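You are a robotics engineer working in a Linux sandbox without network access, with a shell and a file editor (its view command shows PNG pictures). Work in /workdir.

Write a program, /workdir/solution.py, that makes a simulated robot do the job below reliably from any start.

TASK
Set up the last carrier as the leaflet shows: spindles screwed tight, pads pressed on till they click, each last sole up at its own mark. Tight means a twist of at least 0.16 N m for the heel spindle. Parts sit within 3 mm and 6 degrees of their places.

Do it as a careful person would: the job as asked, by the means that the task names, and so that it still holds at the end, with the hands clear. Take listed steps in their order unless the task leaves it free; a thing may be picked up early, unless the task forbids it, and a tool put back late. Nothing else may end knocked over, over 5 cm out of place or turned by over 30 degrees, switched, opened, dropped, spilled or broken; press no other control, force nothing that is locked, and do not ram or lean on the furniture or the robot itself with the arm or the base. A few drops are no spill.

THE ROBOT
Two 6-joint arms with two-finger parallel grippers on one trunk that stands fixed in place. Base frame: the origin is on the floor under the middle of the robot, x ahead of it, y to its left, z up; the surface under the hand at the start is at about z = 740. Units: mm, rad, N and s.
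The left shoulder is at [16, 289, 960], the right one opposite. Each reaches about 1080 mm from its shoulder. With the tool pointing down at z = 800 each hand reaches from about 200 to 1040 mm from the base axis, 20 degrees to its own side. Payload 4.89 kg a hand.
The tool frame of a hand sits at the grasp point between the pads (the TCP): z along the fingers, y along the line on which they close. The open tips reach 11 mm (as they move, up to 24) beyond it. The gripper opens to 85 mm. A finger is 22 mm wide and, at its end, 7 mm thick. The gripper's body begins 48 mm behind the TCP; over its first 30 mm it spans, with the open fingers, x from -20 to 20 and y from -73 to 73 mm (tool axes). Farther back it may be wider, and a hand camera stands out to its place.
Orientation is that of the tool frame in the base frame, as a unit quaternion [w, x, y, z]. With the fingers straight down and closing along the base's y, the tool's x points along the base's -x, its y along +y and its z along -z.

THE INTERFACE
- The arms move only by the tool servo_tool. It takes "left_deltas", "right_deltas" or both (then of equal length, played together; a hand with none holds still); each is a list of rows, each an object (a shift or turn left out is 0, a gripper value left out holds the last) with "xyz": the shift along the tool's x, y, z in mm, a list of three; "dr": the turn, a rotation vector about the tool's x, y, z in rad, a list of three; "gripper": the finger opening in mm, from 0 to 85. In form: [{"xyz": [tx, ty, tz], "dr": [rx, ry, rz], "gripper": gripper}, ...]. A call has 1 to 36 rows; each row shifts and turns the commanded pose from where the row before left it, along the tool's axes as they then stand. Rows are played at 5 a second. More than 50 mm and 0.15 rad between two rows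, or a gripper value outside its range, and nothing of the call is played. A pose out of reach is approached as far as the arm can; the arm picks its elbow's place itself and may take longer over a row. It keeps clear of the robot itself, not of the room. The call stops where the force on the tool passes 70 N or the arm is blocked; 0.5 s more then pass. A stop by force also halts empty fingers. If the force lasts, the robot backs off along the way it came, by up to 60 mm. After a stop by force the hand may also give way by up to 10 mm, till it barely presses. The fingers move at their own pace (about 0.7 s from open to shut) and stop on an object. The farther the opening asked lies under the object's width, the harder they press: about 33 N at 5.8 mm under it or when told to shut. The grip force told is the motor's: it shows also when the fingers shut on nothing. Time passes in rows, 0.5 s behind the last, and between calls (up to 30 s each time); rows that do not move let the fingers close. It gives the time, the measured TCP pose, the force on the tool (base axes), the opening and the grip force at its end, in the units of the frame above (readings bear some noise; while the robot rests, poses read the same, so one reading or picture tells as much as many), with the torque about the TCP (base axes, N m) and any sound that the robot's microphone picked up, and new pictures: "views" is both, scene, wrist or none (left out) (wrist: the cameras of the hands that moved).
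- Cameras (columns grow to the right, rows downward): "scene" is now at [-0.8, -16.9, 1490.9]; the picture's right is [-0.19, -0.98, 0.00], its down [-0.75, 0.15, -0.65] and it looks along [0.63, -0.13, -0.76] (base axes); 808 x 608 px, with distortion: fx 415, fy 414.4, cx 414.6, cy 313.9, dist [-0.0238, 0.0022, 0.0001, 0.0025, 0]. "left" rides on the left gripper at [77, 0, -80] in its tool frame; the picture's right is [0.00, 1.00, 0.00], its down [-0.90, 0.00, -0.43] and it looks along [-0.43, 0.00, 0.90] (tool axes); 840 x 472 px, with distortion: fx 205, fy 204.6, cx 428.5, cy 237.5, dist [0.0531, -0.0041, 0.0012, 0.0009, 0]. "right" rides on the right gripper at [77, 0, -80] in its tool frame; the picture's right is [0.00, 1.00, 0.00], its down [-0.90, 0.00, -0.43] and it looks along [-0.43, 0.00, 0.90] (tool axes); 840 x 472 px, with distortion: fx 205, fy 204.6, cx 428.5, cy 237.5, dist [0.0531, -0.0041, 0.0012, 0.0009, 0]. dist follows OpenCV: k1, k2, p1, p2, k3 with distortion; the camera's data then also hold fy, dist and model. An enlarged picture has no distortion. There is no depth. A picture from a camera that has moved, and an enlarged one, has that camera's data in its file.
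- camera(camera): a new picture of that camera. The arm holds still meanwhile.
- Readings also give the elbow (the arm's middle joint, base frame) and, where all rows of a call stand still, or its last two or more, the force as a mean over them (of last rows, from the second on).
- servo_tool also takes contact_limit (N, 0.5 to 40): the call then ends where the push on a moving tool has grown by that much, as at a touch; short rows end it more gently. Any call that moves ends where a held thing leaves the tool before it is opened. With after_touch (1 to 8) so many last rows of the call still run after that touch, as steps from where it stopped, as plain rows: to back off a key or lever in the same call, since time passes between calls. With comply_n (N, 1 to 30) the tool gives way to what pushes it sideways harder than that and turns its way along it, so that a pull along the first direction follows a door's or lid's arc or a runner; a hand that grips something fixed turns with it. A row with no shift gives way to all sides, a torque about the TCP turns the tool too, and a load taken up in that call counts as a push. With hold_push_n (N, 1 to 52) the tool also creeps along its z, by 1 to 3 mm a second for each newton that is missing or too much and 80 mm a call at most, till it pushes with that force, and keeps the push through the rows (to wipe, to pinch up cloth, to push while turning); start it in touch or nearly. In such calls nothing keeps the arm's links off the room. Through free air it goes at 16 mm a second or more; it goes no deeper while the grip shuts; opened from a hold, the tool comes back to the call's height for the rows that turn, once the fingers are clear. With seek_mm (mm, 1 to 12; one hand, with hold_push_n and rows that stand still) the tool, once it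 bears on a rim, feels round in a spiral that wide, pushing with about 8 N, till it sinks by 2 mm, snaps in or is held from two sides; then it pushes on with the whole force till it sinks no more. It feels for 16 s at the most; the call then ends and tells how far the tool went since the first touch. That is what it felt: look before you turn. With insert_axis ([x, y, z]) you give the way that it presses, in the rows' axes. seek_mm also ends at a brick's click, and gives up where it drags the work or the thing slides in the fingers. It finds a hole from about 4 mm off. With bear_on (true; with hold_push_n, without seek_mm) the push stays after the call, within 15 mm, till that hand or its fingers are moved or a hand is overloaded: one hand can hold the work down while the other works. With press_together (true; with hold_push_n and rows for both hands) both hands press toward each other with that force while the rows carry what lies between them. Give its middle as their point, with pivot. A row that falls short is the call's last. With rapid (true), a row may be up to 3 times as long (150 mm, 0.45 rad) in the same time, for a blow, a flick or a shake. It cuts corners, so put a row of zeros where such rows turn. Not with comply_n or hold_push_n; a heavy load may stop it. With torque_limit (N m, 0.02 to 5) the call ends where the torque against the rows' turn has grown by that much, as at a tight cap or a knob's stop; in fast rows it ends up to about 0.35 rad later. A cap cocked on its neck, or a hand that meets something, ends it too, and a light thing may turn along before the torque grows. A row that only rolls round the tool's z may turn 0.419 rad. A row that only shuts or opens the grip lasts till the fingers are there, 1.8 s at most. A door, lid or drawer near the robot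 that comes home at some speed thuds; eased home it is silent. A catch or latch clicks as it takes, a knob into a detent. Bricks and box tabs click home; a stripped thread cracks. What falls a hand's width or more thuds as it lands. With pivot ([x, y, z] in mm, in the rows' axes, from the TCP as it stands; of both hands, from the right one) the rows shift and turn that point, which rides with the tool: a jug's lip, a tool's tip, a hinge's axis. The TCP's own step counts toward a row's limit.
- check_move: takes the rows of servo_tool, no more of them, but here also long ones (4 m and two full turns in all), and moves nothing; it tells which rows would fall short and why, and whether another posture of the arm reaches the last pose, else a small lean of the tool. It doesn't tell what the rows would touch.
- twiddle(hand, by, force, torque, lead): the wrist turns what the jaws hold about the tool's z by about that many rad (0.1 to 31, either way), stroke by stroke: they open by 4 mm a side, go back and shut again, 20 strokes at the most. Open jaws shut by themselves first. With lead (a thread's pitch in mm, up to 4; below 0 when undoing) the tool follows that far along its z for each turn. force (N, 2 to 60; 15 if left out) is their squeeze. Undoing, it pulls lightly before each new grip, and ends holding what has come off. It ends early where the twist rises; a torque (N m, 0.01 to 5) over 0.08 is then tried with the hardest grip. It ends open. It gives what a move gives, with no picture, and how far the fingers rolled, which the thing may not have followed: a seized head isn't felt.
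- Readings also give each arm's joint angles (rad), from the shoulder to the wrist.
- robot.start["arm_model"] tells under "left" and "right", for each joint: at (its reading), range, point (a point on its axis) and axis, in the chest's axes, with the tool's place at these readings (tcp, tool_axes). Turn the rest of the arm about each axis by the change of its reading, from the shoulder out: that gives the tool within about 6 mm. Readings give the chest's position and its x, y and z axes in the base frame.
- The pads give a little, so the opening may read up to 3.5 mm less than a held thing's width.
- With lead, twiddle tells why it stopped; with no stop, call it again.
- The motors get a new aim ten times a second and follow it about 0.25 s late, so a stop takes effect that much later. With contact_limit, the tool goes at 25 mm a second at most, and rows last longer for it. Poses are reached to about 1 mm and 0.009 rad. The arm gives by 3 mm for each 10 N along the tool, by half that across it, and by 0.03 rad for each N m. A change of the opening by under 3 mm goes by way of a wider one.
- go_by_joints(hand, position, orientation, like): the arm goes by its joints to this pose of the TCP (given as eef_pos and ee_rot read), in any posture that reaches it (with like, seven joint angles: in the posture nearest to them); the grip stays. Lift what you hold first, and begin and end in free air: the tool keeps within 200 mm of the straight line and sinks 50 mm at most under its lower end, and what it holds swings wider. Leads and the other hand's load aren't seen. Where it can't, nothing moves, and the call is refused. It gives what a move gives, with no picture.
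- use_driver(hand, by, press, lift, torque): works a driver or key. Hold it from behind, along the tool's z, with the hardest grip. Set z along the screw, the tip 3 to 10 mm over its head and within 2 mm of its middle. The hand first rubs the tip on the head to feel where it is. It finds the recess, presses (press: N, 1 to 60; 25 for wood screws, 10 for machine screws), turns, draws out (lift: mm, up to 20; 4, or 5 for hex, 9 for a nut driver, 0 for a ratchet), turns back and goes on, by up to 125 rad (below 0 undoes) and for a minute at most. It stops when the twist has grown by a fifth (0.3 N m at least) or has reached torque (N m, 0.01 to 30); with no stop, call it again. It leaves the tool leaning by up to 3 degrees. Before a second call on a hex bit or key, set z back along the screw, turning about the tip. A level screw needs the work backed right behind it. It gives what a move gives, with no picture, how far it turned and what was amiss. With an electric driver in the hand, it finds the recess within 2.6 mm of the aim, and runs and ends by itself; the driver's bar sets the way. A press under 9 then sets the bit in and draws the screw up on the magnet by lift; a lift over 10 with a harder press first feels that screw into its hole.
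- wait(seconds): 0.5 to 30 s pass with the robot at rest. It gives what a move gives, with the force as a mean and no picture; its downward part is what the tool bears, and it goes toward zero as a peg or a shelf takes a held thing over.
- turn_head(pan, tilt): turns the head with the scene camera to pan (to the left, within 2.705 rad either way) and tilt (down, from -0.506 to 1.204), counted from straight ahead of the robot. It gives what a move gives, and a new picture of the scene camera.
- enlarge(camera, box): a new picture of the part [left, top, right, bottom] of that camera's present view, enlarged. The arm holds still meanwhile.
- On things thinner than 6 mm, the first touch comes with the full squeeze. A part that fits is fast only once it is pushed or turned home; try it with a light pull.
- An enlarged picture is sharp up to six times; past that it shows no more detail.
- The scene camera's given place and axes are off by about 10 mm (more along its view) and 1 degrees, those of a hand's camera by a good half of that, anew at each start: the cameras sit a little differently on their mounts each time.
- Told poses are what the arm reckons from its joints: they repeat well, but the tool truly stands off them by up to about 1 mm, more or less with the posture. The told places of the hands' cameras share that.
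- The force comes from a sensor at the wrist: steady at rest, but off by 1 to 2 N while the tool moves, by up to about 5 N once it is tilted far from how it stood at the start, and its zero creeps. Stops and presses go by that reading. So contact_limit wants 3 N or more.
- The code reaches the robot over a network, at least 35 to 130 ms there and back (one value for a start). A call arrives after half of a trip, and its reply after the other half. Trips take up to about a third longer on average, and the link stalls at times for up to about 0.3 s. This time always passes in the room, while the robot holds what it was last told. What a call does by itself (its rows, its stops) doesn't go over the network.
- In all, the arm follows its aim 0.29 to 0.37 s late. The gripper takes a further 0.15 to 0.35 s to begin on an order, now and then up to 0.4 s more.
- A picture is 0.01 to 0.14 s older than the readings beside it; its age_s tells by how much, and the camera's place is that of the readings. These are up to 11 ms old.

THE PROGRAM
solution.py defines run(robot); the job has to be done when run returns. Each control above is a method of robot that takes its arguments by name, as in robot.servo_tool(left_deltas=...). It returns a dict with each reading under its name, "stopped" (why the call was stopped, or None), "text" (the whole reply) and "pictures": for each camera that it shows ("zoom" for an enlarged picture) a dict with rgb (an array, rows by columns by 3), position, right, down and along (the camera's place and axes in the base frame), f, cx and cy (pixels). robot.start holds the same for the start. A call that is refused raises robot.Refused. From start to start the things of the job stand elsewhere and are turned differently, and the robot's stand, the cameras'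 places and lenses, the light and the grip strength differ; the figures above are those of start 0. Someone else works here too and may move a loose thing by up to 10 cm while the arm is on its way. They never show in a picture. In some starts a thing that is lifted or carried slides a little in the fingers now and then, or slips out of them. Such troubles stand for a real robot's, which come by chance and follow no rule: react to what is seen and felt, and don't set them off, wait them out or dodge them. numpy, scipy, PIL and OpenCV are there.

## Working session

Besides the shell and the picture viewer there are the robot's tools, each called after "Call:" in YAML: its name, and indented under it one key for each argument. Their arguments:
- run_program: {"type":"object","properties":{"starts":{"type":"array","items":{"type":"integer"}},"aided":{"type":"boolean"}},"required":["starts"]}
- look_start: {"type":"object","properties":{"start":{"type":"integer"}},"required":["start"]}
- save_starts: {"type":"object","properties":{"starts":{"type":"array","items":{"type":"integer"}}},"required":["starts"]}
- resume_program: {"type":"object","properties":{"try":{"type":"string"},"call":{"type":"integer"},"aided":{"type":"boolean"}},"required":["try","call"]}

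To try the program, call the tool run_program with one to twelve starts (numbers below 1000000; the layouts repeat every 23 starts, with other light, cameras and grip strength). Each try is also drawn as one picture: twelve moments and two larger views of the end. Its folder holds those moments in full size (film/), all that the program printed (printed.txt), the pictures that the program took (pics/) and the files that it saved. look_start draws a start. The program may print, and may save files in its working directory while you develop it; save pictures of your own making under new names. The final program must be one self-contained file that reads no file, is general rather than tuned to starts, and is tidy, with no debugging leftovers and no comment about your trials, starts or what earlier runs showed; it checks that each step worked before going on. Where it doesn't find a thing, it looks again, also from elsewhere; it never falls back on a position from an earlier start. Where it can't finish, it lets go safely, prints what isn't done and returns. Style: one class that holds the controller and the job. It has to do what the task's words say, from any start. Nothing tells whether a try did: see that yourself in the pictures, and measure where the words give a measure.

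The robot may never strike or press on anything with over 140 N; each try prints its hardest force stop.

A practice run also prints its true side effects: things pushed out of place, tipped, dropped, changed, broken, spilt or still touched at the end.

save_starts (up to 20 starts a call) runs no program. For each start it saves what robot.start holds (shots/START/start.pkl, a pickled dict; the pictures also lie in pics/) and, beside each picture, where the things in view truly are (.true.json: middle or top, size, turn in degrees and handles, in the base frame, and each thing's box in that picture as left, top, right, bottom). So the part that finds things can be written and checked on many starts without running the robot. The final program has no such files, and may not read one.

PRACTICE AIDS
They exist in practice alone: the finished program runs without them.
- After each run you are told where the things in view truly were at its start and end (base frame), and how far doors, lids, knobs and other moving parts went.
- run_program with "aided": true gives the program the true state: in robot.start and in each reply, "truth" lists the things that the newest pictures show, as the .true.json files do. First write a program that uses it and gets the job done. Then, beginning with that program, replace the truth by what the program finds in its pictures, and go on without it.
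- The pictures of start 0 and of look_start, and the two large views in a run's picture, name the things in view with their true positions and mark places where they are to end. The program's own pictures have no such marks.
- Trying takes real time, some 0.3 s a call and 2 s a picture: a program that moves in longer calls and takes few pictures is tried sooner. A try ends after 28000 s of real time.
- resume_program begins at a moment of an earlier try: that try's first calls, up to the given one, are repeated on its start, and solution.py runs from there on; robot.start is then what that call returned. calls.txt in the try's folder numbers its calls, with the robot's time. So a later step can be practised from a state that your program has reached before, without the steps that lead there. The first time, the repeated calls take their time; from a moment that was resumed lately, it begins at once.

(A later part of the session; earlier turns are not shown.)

```bash
cd /workdir && ls -la . src dev && cat build.sh && wc -l src/*.py && cat src/p0_head.py
```

```text
.:
total 248
drwxr-xr-x  9 agent agent  4096 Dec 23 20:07 .
drwxr-xr-x 22 root  root   4096 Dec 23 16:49 ..
drwxr-xr-x  2 agent agent  4096 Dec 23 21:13 __pycache__
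-rwxr-xr-x  1 agent agent   198 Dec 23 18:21 build.sh
drwxr-xr-x  2 agent agent  4096 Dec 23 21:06 dev
-rw-r--r--  1 agent agent 91565 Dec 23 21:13 job.py
-rw-r--r--  1 agent agent   754 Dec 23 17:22 k0.py
-rw-r--r--  1 agent agent   989 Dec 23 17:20 layout.py
-rwxr-xr-x  1 agent agent  1052 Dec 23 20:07 lg
-rw-r--r--  1 agent agent   620 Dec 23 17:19 mont.py
drwxr-xr-x  2 agent agent  4096 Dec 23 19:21 pics
drwxr-xr-x 36 agent agent  4096 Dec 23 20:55 runs
drwxr-xr-x 14 agent agent  4096 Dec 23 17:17 shots
-rw-r--r--  1 agent agent 91565 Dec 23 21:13 solution.py
drwxr-xr-x  2 agent agent  4096 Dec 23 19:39 src
drwxr-xr-x  3 agent agent  4096 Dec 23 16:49 start0

dev:
total 59740
drwxr-xr-x 2 agent agent     4096 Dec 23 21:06 .
drwxr-xr-x 9 agent agent     4096 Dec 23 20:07 ..
-rw-r--r-- 1 agent agent      602 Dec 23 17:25 a1.py
-rw-r--r-- 1 agent agent     1074 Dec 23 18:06 a10.py
-rw-r--r-- 1 agent agent     2383 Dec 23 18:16 a11.py
-rw-r--r-- 1 agent agent     1629 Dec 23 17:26 a2.py
-rw-r--r-- 1 agent agent     2299 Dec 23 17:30 a3.py
-rw-r--r-- 1 agent agent     1458 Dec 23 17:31 a4.py
-rw-r--r-- 1 agent agent     1760 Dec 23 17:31 a5.py
-rw-r--r-- 1 agent agent      380 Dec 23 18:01 a6.py
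-rw-r--r-- 1 agent agent     1138 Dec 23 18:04 a7.py
-rw-r--r-- 1 agent agent      797 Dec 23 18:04 a8.py
-rw-r--r-- 1 agent agent      442 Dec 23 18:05 a9.py
-rw-r--r-- 1 agent agent     1618 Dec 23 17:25 an.py
-rw-r--r-- 1 agent agent      725 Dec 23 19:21 b1.py
-rw-r--r-- 1 agent agent      804 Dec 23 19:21 b2.py
-rw-r--r-- 1 agent agent     1247 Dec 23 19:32 b3.py
-rw-r--r-- 1 agent agent      985 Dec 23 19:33 b4.py
-rw-r--r-- 1 agent agent     1721 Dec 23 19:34 b5.py
-rw-r--r-- 1 agent agent      637 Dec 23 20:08 c1.py
-rw-r--r-- 1 agent agent      587 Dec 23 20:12 c2.py
-rw-r--r-- 1 agent agent     1289 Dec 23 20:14 c3.py
-rw-r--r-- 1 agent agent      508 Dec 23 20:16 c4.py
-rw-r--r-- 1 agent agent     2292 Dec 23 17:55 cal.py
-rw-r--r-- 1 agent agent      470 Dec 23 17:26 cal004.pkl
-rw-r--r-- 1 agent agent      830 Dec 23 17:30 cal005.pkl
-rw-r--r-- 1 agent agent     1782 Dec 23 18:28 d1.py
-rw-r--r-- 1 agent agent      865 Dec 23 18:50 d2.py
-rw-r--r-- 1 agent agent     2507 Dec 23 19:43 d3.py
-rw-r--r-- 1 agent agent     1333 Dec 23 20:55 d4.py
-rw-r--r-- 1 agent agent     1520 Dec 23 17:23 e1.py
-rw-r--r-- 1 agent agent     1885 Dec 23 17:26 e2.py
-rw-r--r-- 1 agent agent     1150 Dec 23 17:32 e3.py
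-rw-r--r-- 1 agent agent     1018 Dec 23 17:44 e4.py
-rw-r--r-- 1 agent agent     6059 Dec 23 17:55 e5.py
-rw-r--r-- 1 agent agent     2495 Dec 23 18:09 e6.py
-rw-r--r-- 1 agent agent      418 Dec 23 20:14 ed.py
-rw-r--r-- 1 agent agent     5343 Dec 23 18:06 fitlast.py
-rw-r--r-- 1 agent agent  6989168 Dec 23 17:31 hull.pkl
-rw-r--r-- 1 agent agent  2031261 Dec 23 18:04 hull2.pkl
-rw-r--r-- 1 agent agent 21551738 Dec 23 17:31 lastmasks.pkl
-rw-r--r-- 1 agent agent     2329 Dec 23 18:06 lastmodel.pkl
-rw-r--r-- 1 agent agent 30336455 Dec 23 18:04 lastviews.pkl
-rw-r--r-- 1 agent agent     6315 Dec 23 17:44 lib.py
-rw-r--r-- 1 agent agent      186 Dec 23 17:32 s2.py
-rw-r--r-- 1 agent agent      349 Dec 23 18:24 t0.py
-rw-r--r-- 1 agent agent      452 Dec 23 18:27 t1.py
-rw-r--r-- 1 agent agent     1268 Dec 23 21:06 t10.py
-rw-r--r-- 1 agent agent     1863 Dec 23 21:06 t11.py
-rw-r--r-- 1 agent agent      799 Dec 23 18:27 t2.py
-rw-r--r-- 1 agent agent      791 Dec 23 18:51 t3.py
-rw-r--r-- 1 agent agent     1458 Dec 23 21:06 t4.py
-rw-r--r-- 1 agent agent     1120 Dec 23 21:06 t5.py
-rw-r--r-- 1 agent agent     1453 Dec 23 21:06 t6.py
-rw-r--r-- 1 agent agent      651 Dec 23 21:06 t7.py
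-rw-r--r-- 1 agent agent      755 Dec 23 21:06 t8.py
-rw-r--r-- 1 agent agent     1875 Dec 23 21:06 t9.py
-rw-r--r-- 1 agent agent     3394 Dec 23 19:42 u.py
-rw-r--r-- 1 agent agent      398 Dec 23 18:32 v1.py
-rw-r--r-- 1 agent agent      485 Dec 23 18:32 v2.py
-rw-r--r-- 1 agent agent     2251 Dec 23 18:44 v3.py
-rw-r--r-- 1 agent agent      703 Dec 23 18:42 v4.py
-rw-r--r-- 1 agent agent     2063 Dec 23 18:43 v5.py
-rw-r--r-- 1 agent agent     3472 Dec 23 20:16 wrap.py

src:
total 112
drwxr-xr-x 2 agent agent  4096 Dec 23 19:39 .
drwxr-xr-x 9 agent agent  4096 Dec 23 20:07 ..
-rw-r--r-- 1 agent agent 13926 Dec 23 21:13 p0_head.py
-rw-r--r-- 1 agent agent 14637 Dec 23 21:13 p1_motion.py
-rw-r--r-- 1 agent agent  8795 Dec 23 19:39 p2_vision.py
-rw-r--r-- 1 agent agent  7289 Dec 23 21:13 p3_fit.py
-rw-r--r-- 1 agent agent 11235 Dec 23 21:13 p4_survey.py
-rw-r--r-- 1 agent agent 23807 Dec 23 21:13 p5_parts.py
-rw-r--r-- 1 agent agent 11826 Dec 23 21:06 p6_lasts.py
-rw-r--r-- 1 agent agent    50 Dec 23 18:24 p9_end.py
#!/bin/bash
cd /workdir; cat src/p*.py > job.py
if [ -n "$1" ]; then cat job.py dev/wrap.py "$@" > solution.py; else cp job.py solution.py; fi
python3 -m py_compile solution.py && wc -l solution.py
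  308 src/p0_head.py
  269 src/p1_motion.py
  159 src/p2_vision.py
  117 src/p3_fit.py
  189 src/p4_survey.py
  450 src/p5_parts.py
  209 src/p6_lasts.py
    3 src/p9_end.py
 1704 total
"""Sets up the last carrier: spindles, posts, pads, lot tag and lasts, in the leaflet's order.

Lengths are in mm, angles in rad, poses are 4 x 4 matrices. The work frame is the plate as it
was first found: x along the row of marks, y from the spindles to the posts, z up from its top.
"""
import itertools
from functools import partial
from types import SimpleNamespace as Record

import cv2
import numpy as np
from scipy.interpolate import CubicSpline, PchipInterpolator
from scipy.optimize import least_squares
from scipy.spatial import KDTree
from scipy.spatial.distance import cdist
from scipy.spatial.transform import Rotation

EX, EY, UP = np.eye(3)
HANDS = ('left', 'right')
OTHER = {'left': 'right', 'right': 'left'}
SIDE = {'left': 1, 'right': -1}
STILL = {'xyz': [0, 0, 0]}

# The right arm; the left one is its mirror image.
ARM_ROOT = np.array([60., -420., 960.])
UPPER_ARM, FOREARM, ARM_OFFSET, WRIST, HAND = 425., 392., 134., 100., 242.
TOOL_AT_ZERO = np.array([[-1., 0, 0], [0, 0, 1], [0, 1, 0]])
JOINT_LOW = np.array([-2.8, -1.5, 0.12, -1.05, 0.3, -3.0])
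JOINT_HIGH = np.array([2.8, 1.8, 2.68, 4.6, 2.85, 3.0])
LINK_RADII = np.tile([95., 95., 85., 80., 80., 60.], 8)

# The carrier.
PLATE_LEVEL = 761.
PLATE_HALF = np.array([205., 107.5])
MAT, TABLE = -12., -21.
MAT_EDGES = np.array([[-470., -222.], [470., 130.]])
BENCH = np.array([[-520., -270.], [520., 170.]])
TABLE_TOP = np.array([[-560., -280.], [560., 280.]])
COLUMNS = (-156., -52., 52., 156.)
SPINDLE_ROW, POST_ROW, MARK_ROW = -52.5, 78.5, -90.
HOLES = np.array([[x, y, 0.] for y in (SPINDLE_ROW, POST_ROW) for x in COLUMNS])
SLOT, SLOT_TOP, SLOT_RIM = np.array([0., -99.7, 0.]), 16., 4.5
RACK_TOP, HOLDER_TOP = 8., 2.

# Colours as hue, its range and the least saturation.
TINTS = {'red': (3, 10, 0.42), 'orange': (19, 5, 0.55), 'yellow': (51, 11.5, 0.3), 'blue': (213, 16, 0.23)}

# The small parts. profile: (radius, height) over the seat; share: the least part of its picture that
# has its colour; stub: radius and length under the seat; depth: how far it goes in; stored: the
# seat's height at the start; pinch: the height at which it is gripped, and how far beyond the TCP.
KINDS = {
    'spindle': Record(profile=[(12.3, 0), (14, 2), (14, 26), (12.3, 28), (5.4, 28), (5.4, 69), (3.7, 72)],
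                      colour='yellow', share=0.12, stub=(5., 10.), depth=10., stored=RACK_TOP,
                      pinch=(16., 14.), width=28., opening=42.),
    'post': Record(profile=[(10, 0), (10, 63), (4, 63), (4, 69.5), (2.7, 71)],
                   colour=None, stub=(5., 11.), depth=11., stored=RACK_TOP, pinch=(36., 8.), width=20., opening=36.),
    'pad': Record(profile=[(15, 0), (15, 11.8), (10, 14.2), (4, 15.8)],
                  colour='red', share=0.7, stub=(15., 0.), depth=8., stored=MAT, pinch=(8., 18.), width=30., opening=44.),
    'tag': Record(profile=[(1, 0), (1, 34)], section=(20, 2), colour='orange', share=0.35,
                  stub=(1., 12.), depth=12., stored=HOLDER_TOP, pinch=(22., 12.), width=4., opening=22.),
    'hole': Record(profile=[(5.4, -0.1), (5.4, 0)], colour=None),
    'plate': Record(profile=[(1, -0.1), (1, 0)], section=PLATE_HALF, colour=None),
    'slot': Record(profile=[(1, 0), (1, SLOT_TOP)], section=(25, 7), colour=None)}
LEANS = (0, 0.12, -0.12, 0.25, -0.25, 0.4, -0.4, 0.55, -0.55, 0.7, -0.7, 0.85, -0.85, 1.)
AROUND = np.arange(24) * np.pi / 12
PITCH = 1.5

# Sections of the larger right last, x from heel to toe and z from sole to thimble: x, z of sole
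# and crest, y of sole and crest, and the half widths at the shares of the height in LAST_LEVELS.
LAST_LEVELS = np.array([0, .1, .28, .5, .72, .9, 1])
LAST_SECTIONS = np.array([
    [-114.5, -26.5, -14.4, -1.4, -1.8, 3.8, 5.2, 7.4, 6.3, 2.4, 1.0, 0.3],
    [-112.5, -35.9, -2.8, -1.7, -1.9, 7.5, 9.1, 11.5, 11.1, 8.0, 4.3, 0.3],
    [-107.5, -46.1, 15.4, -1.4, -1.9, 14.1, 17.0, 19.2, 17.8, 12.9, 7.0, 0.3],
    [-98.5, -48.1, 36.5, -0.5, -1.6, 21.7, 24.1, 23.0, 19.0, 14.0, 8.7, 4.7],
    [-84.5, -48.7, 44.9, -0.3, -1.7, 24.7, 27.4, 26.9, 20.7, 14.9, 11.4, 8.5],
    [-66.5, -46.9, 48.6, -0.1, -0.9, 25.8, 28.4, 28.4, 23.2, 16.7, 12.0, 9.6],
    [-48.5, -43.7, 50.2, 0.0, 0.6, 25.8, 28.4, 28.8, 24.2, 18.0, 13.2, 10.0],
    [-30.5, -41.3, 48.9, 0.1, 2.3, 26.3, 29.4, 29.5, 25.0, 18.5, 13.9, 9.8],
    [-12.5, -42.2, 35.8, 0.1, 3.6, 28.1, 31.6, 31.4, 27.6, 19.4, 13.1, 9.5],
    [5.5, -45.1, 16.1, 0.0, 4.3, 32.8, 35.7, 35.9, 31.4, 22.2, 15.2, 9.5],
    [23.5, -48.1, 1.9, -0.1, 4.1, 37.3, 39.5, 40.2, 36.1, 27.2, 18.8, 12.1],
    [41.5, -46.1, -3.2, 0.4, 4.8, 38.6, 41.8, 41.3, 39.0, 32.1, 24.2, 15.8],
    [61.5, -37.1, -3.5, 2.3, 6.4, 37.0, 39.1, 39.0, 37.1, 33.1, 27.4, 20.6],
    [81.5, -24.7, -0.1, 4.5, 8.0, 33.3, 34.7, 34.8, 33.4, 31.2, 28.4, 23.5],
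    [99.5, -13.5, 5.1, 6.5, 9.0, 29.4, 30.7, 30.5, 29.5, 27.9, 26.5, 23.7],
    [110.5, -4.3, 6.9, 7.9, 9.5, 27.2, 27.2, 26.7, 25.9, 24.8, 22.9, 20.8],
    [114.5, 0.2, 3.1, 8.5, 9.7, 19.9, 19.9, 19.9, 19.5, 18.8, 18.0, 17.4]])
LAST_SCALE = {'blue': np.ones(3), 'yellow': np.array([223 / 229, 84 / 85, 1])}
THIMBLE, HEEL = np.array([-71., 0.6, 49.]), np.array([-78., 0., -48.])
BALANCE, LAST_SEAT, SOLE_OPENING = -15., 30., 76.
LYING_HEIGHT, LYING_PITCH, LYING_ROLL = 30.4, 0.112, 0.21


def unit(v):
    return np.asarray(v, float) / np.linalg.norm(v)


def rot(v):
    return cv2.Rodrigues(np.array(v, float))[0]


def rotvec(R):
    return Rotation.from_matrix(R[:3, :3]).as_rotvec()


def pose(R=None, p=(0, 0, 0)):
    T = np.eye(4)
    T[:3, :3] = np.eye(3) if R is None else R
    T[:3, 3] = p
    return T


def twist(x):
    """The pose that shifts by x[:3] and turns by the rotation vector x[3:]."""
    return pose(rot(x[3:6]), x[:3])


def inv(T):
    return pose(T[:3, :3].T, -T[:3, :3].T @ T[:3, 3])


def apply(T, points):
    return np.asarray(points, float) @ T[:3, :3].T + T[:3, 3]


def shifted(T, by):
    return pose(T[:3, :3], T[:3, 3] + by)


def heading(v):
    return np.arctan2(v[1], v[0])


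def level(angle):
    return np.array([np.cos(angle), np.sin(angle), 0.])


def downward(p, yaw, lean=0.):
    """A tool pointing down whose camera looks toward yaw; lean tips the fingers that way."""
    return pose(rot(yaw * UP) @ rot((np.pi - lean) * EY), p)


def tilt(T):
    """The tool's angle from pointing straight down."""
    return np.arccos(np.clip(-T[2, 2], -1, 1))


def finger_reach(opening):
    """How far the finger tips stand beyond the TCP."""
    return min(24., np.sqrt(57 ** 2 - max(0, opening / 2 - 5) ** 2) - 32)


def hand_boxes(opening):
    """The hand as boxes (low corner, high corner) in the tool frame."""
    g, e = opening / 2, finger_reach(opening)
    finger = np.array([[[-11, g, e - 8], [11, g + 8, e]], [[-12, g, e - 38], [12, g + 15, e - 8]],
                       [[-20, g + 4, -48], [20, g + 36, e - 38]],
                       [[-20, g / 2 + 6, -48], [20, g + 6, e / 2 - 46]]])
    body = [[[-20, -73, -78], [20, 73, -48]], [[-58, -45, -120], [40, 45, -74]],
            [[-50, -50, -300], [50, 50, -120]], [[38, -18, -112], [97, 18, -62]]]
    return np.concatenate([finger, np.sort(finger * [1, -1, 1], axis=1), body])


def corners(boxes):
    picks = np.array(list(itertools.product((0, 1), repeat=3)))
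    return np.asarray(boxes, float)[:, picks, [0, 1, 2]].reshape(-1, 3)


def outside(points, low, high):
    """How far points lie beyond a rectangle in x or y; below 0 inside it."""
    points = np.asarray(points)[..., :2]
    return np.maximum(low - points, points - high).max(-1)


def cheapest(options):
    return min(options, key=lambda option: option[0], default=(np.inf, None, None))


def block(half_x, half_y, low, high, step=6.):
    """Points that fill an upright block."""
    spans = ((-half_x, half_x), (-half_y, half_y), (low, high))
    axes = [np.linspace(a, b, int((b - a) / step) + 2) for a, b in spans]
    return np.stack(np.meshgrid(*axes), -1).reshape(-1, 3)


def filled(boxes, step):
    return np.concatenate([block(*(high - low)[:2] / 2, low[2], high[2], step) + (low + high) * [0.5, 0.5, 0]
                           for low, high in boxes])


def lathe(profile, section=None):
    """Rings of points on a turned part, or on a block with these half sizes."""
    if section is None:
        loop = np.array([level(angle)[:2] for angle in np.arange(48) * np.pi / 24])
    else:
        turns = np.array([[1, -1], [1, 1], [-1, 1], [-1, -1], [1, -1]]) * section
        loop = np.concatenate([np.linspace(a, b, int(np.abs(b - a).max() / 3) + 1, endpoint=False)
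                               for a, b in zip(turns, turns[1:])])
    steps = [np.linspace(a, b, int(np.abs(np.subtract(b, a)).max() / 4) + 1, endpoint=False)
             for a, b in zip(profile, profile[1:])]
    return np.array([np.c_[r * loop, np.full(len(loop), z)] for r, z in np.vstack(steps + [profile[-1]])])


def last_rings(scale):
    """Rings of points on a last, from heel to toe."""
    count, levels = len(LAST_SECTIONS), len(LAST_LEVELS)
    along = np.linspace(0, count - 1, 4 * count - 3)
    x = PchipInterpolator(np.arange(count), LAST_SECTIONS[:, 0])(along)[:, None]
    table = CubicSpline(np.arange(count), LAST_SECTIONS[:, 1:], bc_type='natural')(along)
    spread = CubicSpline(np.arange(levels), np.eye(levels), bc_type='natural')(np.arange(2 * levels - 1) / 2)
    share = spread @ LAST_LEVELS
    z = table[:, :1] + (table[:, 1:2] - table[:, :1]) * share
    y = table[:, 2:3] + (table[:, 3:4] - table[:, 2:3]) * share
    one, two = (np.stack([x + 0 * z, y + s * table[:, 4:] @ spread.T, z], -1) for s in (1, -1))
    crest = np.linspace(one[:, -1], two[:, -1], 5, axis=1)[:, 1:-1]
    sole = np.linspace(two[:, 0], one[:, 0], 10, axis=1)[:, 1:-1]
    return np.concatenate([one, crest, two[:, ::-1], sole], 1) * scale


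def edges_of(rings):
    """The edges of the surface through the rings, each with the normals of its two faces."""
    caps = [np.broadcast_to(ring.mean(0), (1,) + ring.shape) for ring in (rings[0], rings[-1])]
    here = np.concatenate([caps[0], rings, caps[1]])
    ahead = np.roll(here, -1, 1)
    normals = np.cross(ahead[:-1] - here[1:], ahead[1:] - here[:-1])
    normals *= np.sign((normals * (here[1:] - rings.mean((0, 1)))).sum())
    normals /= np.linalg.norm(normals, axis=2, keepdims=True)
    around = here[1:-1], ahead[1:-1], normals[:-1], normals[1:], here[2:]
    along = here[:-1], here[1:], np.roll(normals, 1, 1), normals, ahead[1:]
    a, b, one, two, beyond = (np.concatenate([x, y]).reshape(-1, 3) for x, y in zip(around, along))
    sharp = (one * two).sum(1) < np.where(np.maximum(one[:, 2], two[:, 2]) > 0.999, 0.9, 0.5)
    keep = ~sharp | ((one * (beyond - a)).sum(1) < 0)
    return Record(at=(a + b)[keep] / 2, run=(b - a)[keep], one=one[keep], two=two[keep], sharp=sharp[keep])


def new_part(kind, T, colour=None, foot=None):
    if kind == 'last':
        size = LAST_SCALE[colour] * [1, 1 if foot == 'R' else -1, 1]
        rings = last_rings(size)
        part = Record(colour=colour, share=0.45, foot=foot, thimble=THIMBLE * size,
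                      stub=(0., 0.), depth=42., width=56., opening=85.)
    else:
        part = Record(**vars(KINDS[kind]))
        rings = lathe(part.profile, getattr(part, 'section', None))
    radius, length = getattr(part, 'stub', (0, 0))
    stub = [lathe([(radius, -length), (radius, 0)], getattr(part, 'section', None))] if length else []
    whole = np.concatenate([piece[:-1] if kind == 'tag' else piece for piece in stub] + [rings])
    vars(part).update(kind=kind, pose=T, rings=whole, edges=edges_of(rings), bare=edges_of(whole),
                      middle=(rings.min((0, 1)) + rings.max((0, 1))) / 2, placed=False, lost=False)
    return part


def skin(part, T):
    return apply(T, part.rings.reshape(-1, 3))


def moved(part, T):
    """A copy of the part at another pose."""
    return Record(**{**vars(part), 'pose': T})


def lying(p, yaw, side):
    """A last on the mat with its toe toward yaw and its thimble to the left (1) or right (-1)."""
    R = rot(yaw * UP) @ rot(-LYING_PITCH * EY) @ rot(-side * (np.pi / 2 + LYING_ROLL) * EX)
    return pose(R, [p[0], p[1], MAT + LYING_HEIGHT])


def project(view, points):
    local = apply(inv(view.pose), points)
    return view.centre + view.f * local[..., :2] / np.maximum(local[..., 2:], 1.)


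def on_plane(view, pixels, z):
    """Where the rays through these pixels meet the height z."""
    flat = (np.asarray(pixels, float) - view.centre) / view.f
    rays = np.concatenate([flat, np.ones_like(flat[..., :1])], -1) @ view.pose[:3, :3].T
    return view.pose[:3, 3] + rays * (z - view.pose[2, 3]) / np.minimum(rays[..., 2:], -1e-3)


def sample(image, pixels):
    """The image at a grid of pixels; NaN outside it."""
    pixels = np.clip(pixels, -10, 9999).astype(np.float32)
    return cv2.remap(image, pixels[..., 0], pixels[..., 1], cv2.INTER_LINEAR, borderValue=(np.nan,) * 3)


def tint(rgb, colour):
    """How surely each pixel has that colour, from 0 to 1."""
    hue, spread, least = TINTS[colour]
    hsv = cv2.cvtColor(np.nan_to_num(rgb).astype(np.float32).reshape(-1, 1, 3), cv2.COLOR_RGB2HSV)
    h, s, v = np.moveaxis(hsv.reshape(rgb.shape), -1, 0)
    fits = np.minimum((spread - np.abs((h - hue + 180) % 360 - 180)) / 4, (s - least) / 0.12)
    return np.clip(np.minimum(fits, (v - 25) / 15) + 0.5, 0, 1)


def grid(low, high, step, z=0.):
    x, y = np.meshgrid(np.arange(low[0], high[0] + 1e-6, step), np.arange(low[1], high[1] + 1e-6, step))
    return np.stack([x, y, np.full_like(x, z, float)], -1)


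def blobs(mask, least=1):
    """The connected parts of a mask, the largest first."""
    count, labels, stats, centres = cv2.connectedComponentsWithStats(mask.astype(np.uint8))
    found = [Record(index=i, labels=labels, area=stats[i, 4], box=stats[i, :4], centre=centres[i])
             for i in range(1, count) if stats[i, 4] >= least]
    return sorted(found, key=lambda blob: -blob.area)
```

```bash
cd /workdir && cat src/p1_motion.py
```

```text
class LastCarrierJob:
    """The controller of both arms and the job."""

    def __init__(self, robot):
        self.robot = robot
        self.state = dict(robot.start)
        self.lenses = dict(robot.start['pictures'])
        self.frame = {name: pose(p=PLATE_LEVEL * UP) for name in self.lenses}
        self.mount = {hand: inv(self.frame[hand] @ self.tcp(hand)) @ self.told_pose(self.lenses[hand])
                      for hand in HANDS}
        self.mount_error = {name: np.eye(4) for name in self.lenses}
        self.gains = {name: np.ones(3, np.float32) for name in self.lenses}
        self.load = {hand: None for hand in HANDS}
        self.plate = None
        self.parts = [new_part(kind, np.eye(4)) for kind in ('pad', 'spindle', 'post') * 4 + ('tag',)]
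        self.parts += [new_part('last', np.eye(4), colour, 'R') for colour in LAST_SCALE for _ in 'LR']
        for part in self.parts:
            part.lost = True
        self.fixtures = []
        self.sounds = ''

    # ---------------------------------------------------------------- readings and kinematics

    def call(self, control, **arguments):
        reply = getattr(self.robot, control)(**arguments)
        self.state.update(reply)
        self.sounds += ''.join(reply['text'].split('heard')[1:])
        return reply

    def tcp(self, hand):
        w, x, y, z = self.state[hand + '_ee_rot']
        told = pose(Rotation.from_quat([x, y, z, w]).as_matrix(), self.state[hand + '_eef_pos'])
        return inv(self.frame[hand]) @ told

    def opening(self, hand):
        return self.state[hand + '_opening']

    def root(self, hand):
        return apply(inv(self.frame[hand]), ARM_ROOT * [1, -SIDE[hand], 1])

    def joints(self, hand, T, margin=0.):
        """The joint angles of a tool pose, or None unless they are within range by the margin."""
        mirror = np.diag([1., -SIDE[hand], 1, 1])
        T = mirror @ self.frame[hand] @ T @ mirror
        x, y, z = T[:3, 3] - HAND * T[:3, 2] - ARM_ROOT
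        radius = max(np.hypot(x, y), ARM_OFFSET)
        swing = np.arctan2(y, x) - np.arcsin(ARM_OFFSET / radius)
        R = rot(-swing * UP) @ T[:3, :3] @ TOOL_AT_ZERO.T
        pitch = np.arctan2(-R[0, 1], -R[2, 1])
        out, rise = np.sqrt(radius ** 2 - ARM_OFFSET ** 2) - WRIST * np.cos(pitch), z + WRIST * np.sin(pitch)
        bend = np.clip((out ** 2 + rise ** 2 - UPPER_ARM ** 2 - FOREARM ** 2) / (2 * UPPER_ARM * FOREARM), -1, 1)
        elbow = np.arccos(bend)
        shoulder = np.arctan2(out, rise) - np.arctan2(FOREARM * np.sin(elbow), UPPER_ARM + FOREARM * bend)
        q = np.array([swing, shoulder, elbow, (shoulder + elbow - pitch + 1.3) % (2 * np.pi) - 1.3,
                      np.arccos(np.clip(R[1, 1], -1, 1)), np.arctan2(-R[1, 0], R[1, 2])])
        room = min((q - JOINT_LOW).min(), (JOINT_HIGH - q).min(), (radius - ARM_OFFSET - 30) / 100)
        return q if room > margin else None

    def arm(self, hand, q):
        """The tool pose at these joint angles, and the arm as a chain of points."""
        pitch, swing = q[1] + q[2] - q[3], rot(q[0] * UP)
        R = swing @ rot(pitch * EY) @ rot(-q[4] * EX) @ rot(q[5] * EY) @ TOOL_AT_ZERO
        elbow = UPPER_ARM * rot(q[1] * EY)[:, 2]
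        wrist = elbow + FOREARM * rot((q[1] + q[2]) * EY)[:, 2]
        aside = ARM_OFFSET * EY
        chain = np.array([aside, elbow + aside, elbow, wrist, wrist + aside,
                          wrist + aside + WRIST * rot(pitch * EY)[:, 0]]) @ swing.T + ARM_ROOT
        mirror = np.diag([1., -SIDE[hand], 1, 1])
        into = inv(self.frame[hand]) @ mirror
        tool = into @ pose(R, chain[-1] + HAND * R[:, 2]) @ mirror
        chain = np.vstack([apply(into, chain), apply(tool, -110 * UP)])
        return tool, np.linspace(chain[:-1], chain[1:], 8).reshape(-1, 3)

    def links(self, hand, T):
        return self.arm(hand, self.joints(hand, T, -np.inf))[1]

    def reachable(self, hand, *poses, margin=0.02):
        return all(self.joints(hand, T, margin) is not None for T in poses)

    # ---------------------------------------------------------------- clearance

    def holder(self, part):
        return next((hand for hand in HANDS if self.load[hand] is part), None)

    def resting(self, *without):
        """The parts that are known to be on the bench."""
        return [part for part in self.parts
                if not (part.lost or self.holder(part) or any(part is other for other in without))]

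    def floor(self, points):
        """The height of the plate, the mat or the table under the points."""
        on_plate = outside(apply(inv(self.plate), points), -PLATE_HALF, PLATE_HALF) < 2
        return np.where(on_plate, 0, np.where(outside(points, *MAT_EDGES) < 2, MAT, TABLE))

    def obstacles(self, *without):
        """Points on everything known to stand on the bench."""
        if self.plate is None:
            return np.zeros((0, 3))
        loose = [skin(part, part.pose)[::3] for part in self.resting(*without)]
        rim = block(*PLATE_HALF, 0, 0, 10)
        rim = rim[(np.abs(rim[:, :2]) > PLATE_HALF - 1).any(1)]
        slot = block(25, 7, 0, SLOT_TOP) + SLOT
        leaflet = block(220, 0, 0, 260, 18)
        leaflet[:, 1] = 180 + 0.3 * leaflet[:, 2]
        return np.concatenate(loose + self.fixtures + [apply(self.plate, rim), apply(self.plate, slot), leaflet])

    def clearance(self, poses, boxes, points):
        """The least distance between boxes that ride with the tool and the points; 30 at the most."""
        least, tips = 30., corners(boxes)
        for T in poses:
            hull = apply(T, tips)
            near = points[((points > hull.min(0) - least) & (points < hull.max(0) + least)).all(1)]
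            if len(near):
                local = apply(inv(T), near)[:, None]
                beyond = np.maximum(boxes[:, 0] - local, local - boxes[:, 1])
                gaps = np.linalg.norm(beyond.clip(0), axis=2) + beyond.max(2).clip(None, 0)
                least = min(least, gaps.min())
        return least

    def headroom(self, T, boxes):
        """How far the boxes' lowest corner is above the floor."""
        hull = apply(T, corners(boxes))
        return (hull[:, 2] - self.floor(hull)).min()

    def arm_room(self, hand, poses, points):
        """The least room between the arm's links and the bench with the things on it; 30 at the most."""
        chain = np.concatenate([self.links(hand, T)[LINK_RADII > 60] for T in poses])
        low = chain[(chain[:, 2] < 230) & (outside(chain, *BENCH) < 300)]
        return min(cdist(low, points).min(initial=100), low[:, 2].min(initial=100) - TABLE) - 70

    def arms_apart(self, hand, poses):
        """The least room between this arm at these poses and the other, with their hands and loads."""
        def body(side, T, shape):
            return np.vstack([self.links(side, T), apply(T, shape)]), np.r_[LINK_RADII, np.full(len(shape), 18)]

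        own, other = (filled(self.swept_boxes(side, self.opening(side)), 40) for side in (hand, OTHER[hand]))
        beside, reach = body(OTHER[hand], self.tcp(OTHER[hand]), other)
        return min((cdist(points, beside) - radii[:, None] - reach).min()
                   for points, radii in (body(hand, T, own) for T in poses))

    def swept_boxes(self, hand, opening):
        boxes = hand_boxes(opening)
        if self.load[hand] is None:
            return boxes
        pieces = np.array_split(apply(self.load[hand].in_hand, self.load[hand].rings), 4)
        return np.concatenate([boxes, [[piece.min((0, 1)), piece.max((0, 1))] for piece in pieces]])

    # ---------------------------------------------------------------- motion

    def servo(self, hand, rows, **limits):
        """Plays rows, as many calls as it takes, up to the first stop."""
        for first in range(0, len(rows), 36):
            reply = self.call('servo_tool', **{hand + '_deltas': rows[first:first + 36]}, **limits)
            if reply['stopped']:
                break
        return reply

    @staticmethod
    def rows(poses, step, turn):
        """Rows along straight lines through the poses."""
        rows = []
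        for A, B in zip(poses, poses[1:]):
            shift, spin = B[:3, 3] - A[:3, 3], rotvec(inv(A) @ B)
            count = max(1, int(np.ceil(max(np.linalg.norm(shift) / step, np.linalg.norm(spin) / turn))))
            for i in range(count):
                axes = A[:3, :3] @ rot(spin * i / count)
                rows.append({'xyz': (shift @ axes / count).tolist(), 'dr': (spin / count).tolist()})
        return rows

    def move(self, hand, *poses, step=45., turn=0.14, grip=None):
        """Goes through free air along straight lines, and comes to rest."""
        rows = self.rows((self.tcp(hand),) + poses, step, turn) + [STILL, STILL]
        if grip is not None:
            rows[0]['gripper'] = grip
        reply = self.servo(hand, rows)
        if reply['stopped']:
            raise RuntimeError(f'the {hand} arm was stopped: {reply["stopped"]}')
        if np.linalg.norm(self.tcp(hand)[:3, 3] - poses[-1][:3, 3]) > 12:
            raise RuntimeError(f'the {hand} arm did not get to its goal')

    def feel(self, hand, goal, force, step=5.):
        """Goes straight toward the goal and tells whether a touch ended the way."""
        reply = self.servo(hand, self.rows((self.tcp(hand), goal), step, 0.05), contact_limit=force)
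        if reply['stopped'] and 'as much as was asked' not in reply['stopped']:
            raise RuntimeError(f'the {hand} arm was stopped: {reply["stopped"]}')
        return bool(reply['stopped'])

    def fingers(self, hand, opening):
        self.servo(hand, [{'gripper': float(np.clip(opening, 0, 85))}, STILL])
        return self.opening(hand)

    def raised(self, hand, T, height, inward=0):
        """The pose lifted to that height, drawn toward the shoulder as far as the reach needs."""
        T = shifted(T, max(0, height - T[2, 3]) * UP)
        toward = unit((self.root(hand) - T[:3, 3]) * [1, 1, 0])
        poses = (shifted(T, pull * toward) for pull in range(inward, inward + 200, 10))
        return next((T for T in poses if self.reachable(hand, T, margin=0)), None)

    def swing(self, hand, A, B, step, turn):
        """Poses on the way from A to B along which every joint turns evenly."""
        start, end = self.joints(hand, A, -np.inf), self.joints(hand, B, -np.inf)
        dense = [self.arm(hand, q)[0] for q in np.linspace(start, end, 81)]
        cost = np.cumsum([0] + [max(np.linalg.norm(b[:3, 3] - a[:3, 3]) / step,
                                    np.linalg.norm(rotvec(inv(a) @ b)) / turn) + 1e-6
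                                for a, b in zip(dense, dense[1:])])
        shares = np.interp(np.linspace(0, cost[-1], int(cost[-1] * 1.05) + 2), cost, np.linspace(0, 1, 81))
        return dense, [self.arm(hand, start + (end - start) * share)[0] for share in shares[1:]]

    def travel(self, hand, goal, grip=None, step=45., turn=0.14):
        """Takes the hand to a pose in free air, as directly as the bench and the other arm allow."""
        if not self.reachable(hand, goal, margin=-0.05):
            raise RuntimeError(f'the {hand} arm cannot reach its goal')
        start, points, alone = self.tcp(hand), self.obstacles(), self.parked(OTHER[hand])
        boxes = self.swept_boxes(hand, max(self.opening(hand), grip or 0))
        measures = [] if self.plate is None else [
            lambda poses: min(self.headroom(T, boxes) for T in poses),
            lambda poses: self.clearance(poses, boxes, points),
            lambda poses: self.arm_room(hand, poses[::3], points) + 10]
        ends = [shifted(T, rise * UP) for T in (start, goal) for rise in range(0, 120, 10)]
        needs = [(measure, min(15, measure(ends) - 1.5)) for measure in measures]
        if not alone:
            needs.append((lambda poses: self.arms_apart(hand, poses[::3]),
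                          min(0, self.arms_apart(hand, [start, goal]) - 5)))
        pulls = (0,) if alone else (0, 120, 240)
        for lift, first, second in sorted(itertools.product(range(0, 400, 25), pulls, pulls), key=sum):
            height = min(start[2, 3], goal[2, 3]) + lift
            A, B = self.raised(hand, start, height, first), self.raised(hand, goal, height, second)
            if A is None or B is None:
                continue
            dense, way = self.swing(hand, A, B, step, turn)
            for T, end in ((A, start), (B, goal)):
                dense += [shifted(end, share * (T - end)[:3, 3]) for share in np.linspace(0, 1, 18)]
            if all(measure(dense) >= least for measure, least in needs):
                up, down = ([] if np.allclose(T, end, atol=0.5) else [T] for T, end in ((A, start), (goal, B)))
                return self.move(hand, *up, *way, *down, step=step, turn=turn, grip=grip)
        raise RuntimeError(f'no free way for the {hand} arm')

    def rise(self, hand, by, step=30.):
        """Lifts the hand straight up, as far as that or its reach."""
        T = self.tcp(hand)
        heights = [height for height in np.linspace(0, by, 9) if self.reachable(hand, shifted(T, height * UP), margin=-0.05)]
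        self.move(hand, shifted(T, max(heights, default=0) * UP), step=step)

    def strain(self, hand, *poses, other=None):
        """How awkward these poses are for the arm; infinite if out of reach or too near the other arm."""
        joints = [self.joints(hand, T, 0.04) for T in poses]
        if any(q is None for q in joints):
            return np.inf
        beside = self.links(OTHER[hand], self.parking_pose(OTHER[hand]) if other is None else other)
        if (cdist(self.links(hand, poses[0]), beside) < LINK_RADII + LINK_RADII[:, None]).any():
            return np.inf
        margin = np.minimum(joints - JOINT_LOW, JOINT_HIGH - joints).min()
        return max(0, 0.35 - margin) + 0.01 * np.abs(joints[0] - self.joints(hand, self.tcp(hand), -np.inf)).sum()

    def parking_pose(self, hand):
        """A pose out to the arm's own side, away from the bench."""
        for swing in SIDE[hand] * np.arange(0.5, 2.3, 0.25):
            spot = ARM_ROOT * [1, -SIDE[hand], 1] + (370 if self.plate is None else 470) * level(swing) + 160 * UP
            T = inv(self.frame[hand]) @ downward(spot, swing)
            if self.plate is None or outside(T[:3, 3], *BENCH) > 150 and T[1, 3] < BENCH[1, 1] + 30:
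                break
        return T

    def parked(self, hand):
        return np.linalg.norm((self.tcp(hand) - self.parking_pose(hand))[:3, 3]) < 10

    def park(self, hand):
        if not self.parked(hand):
            self.travel(hand, self.parking_pose(hand))
```

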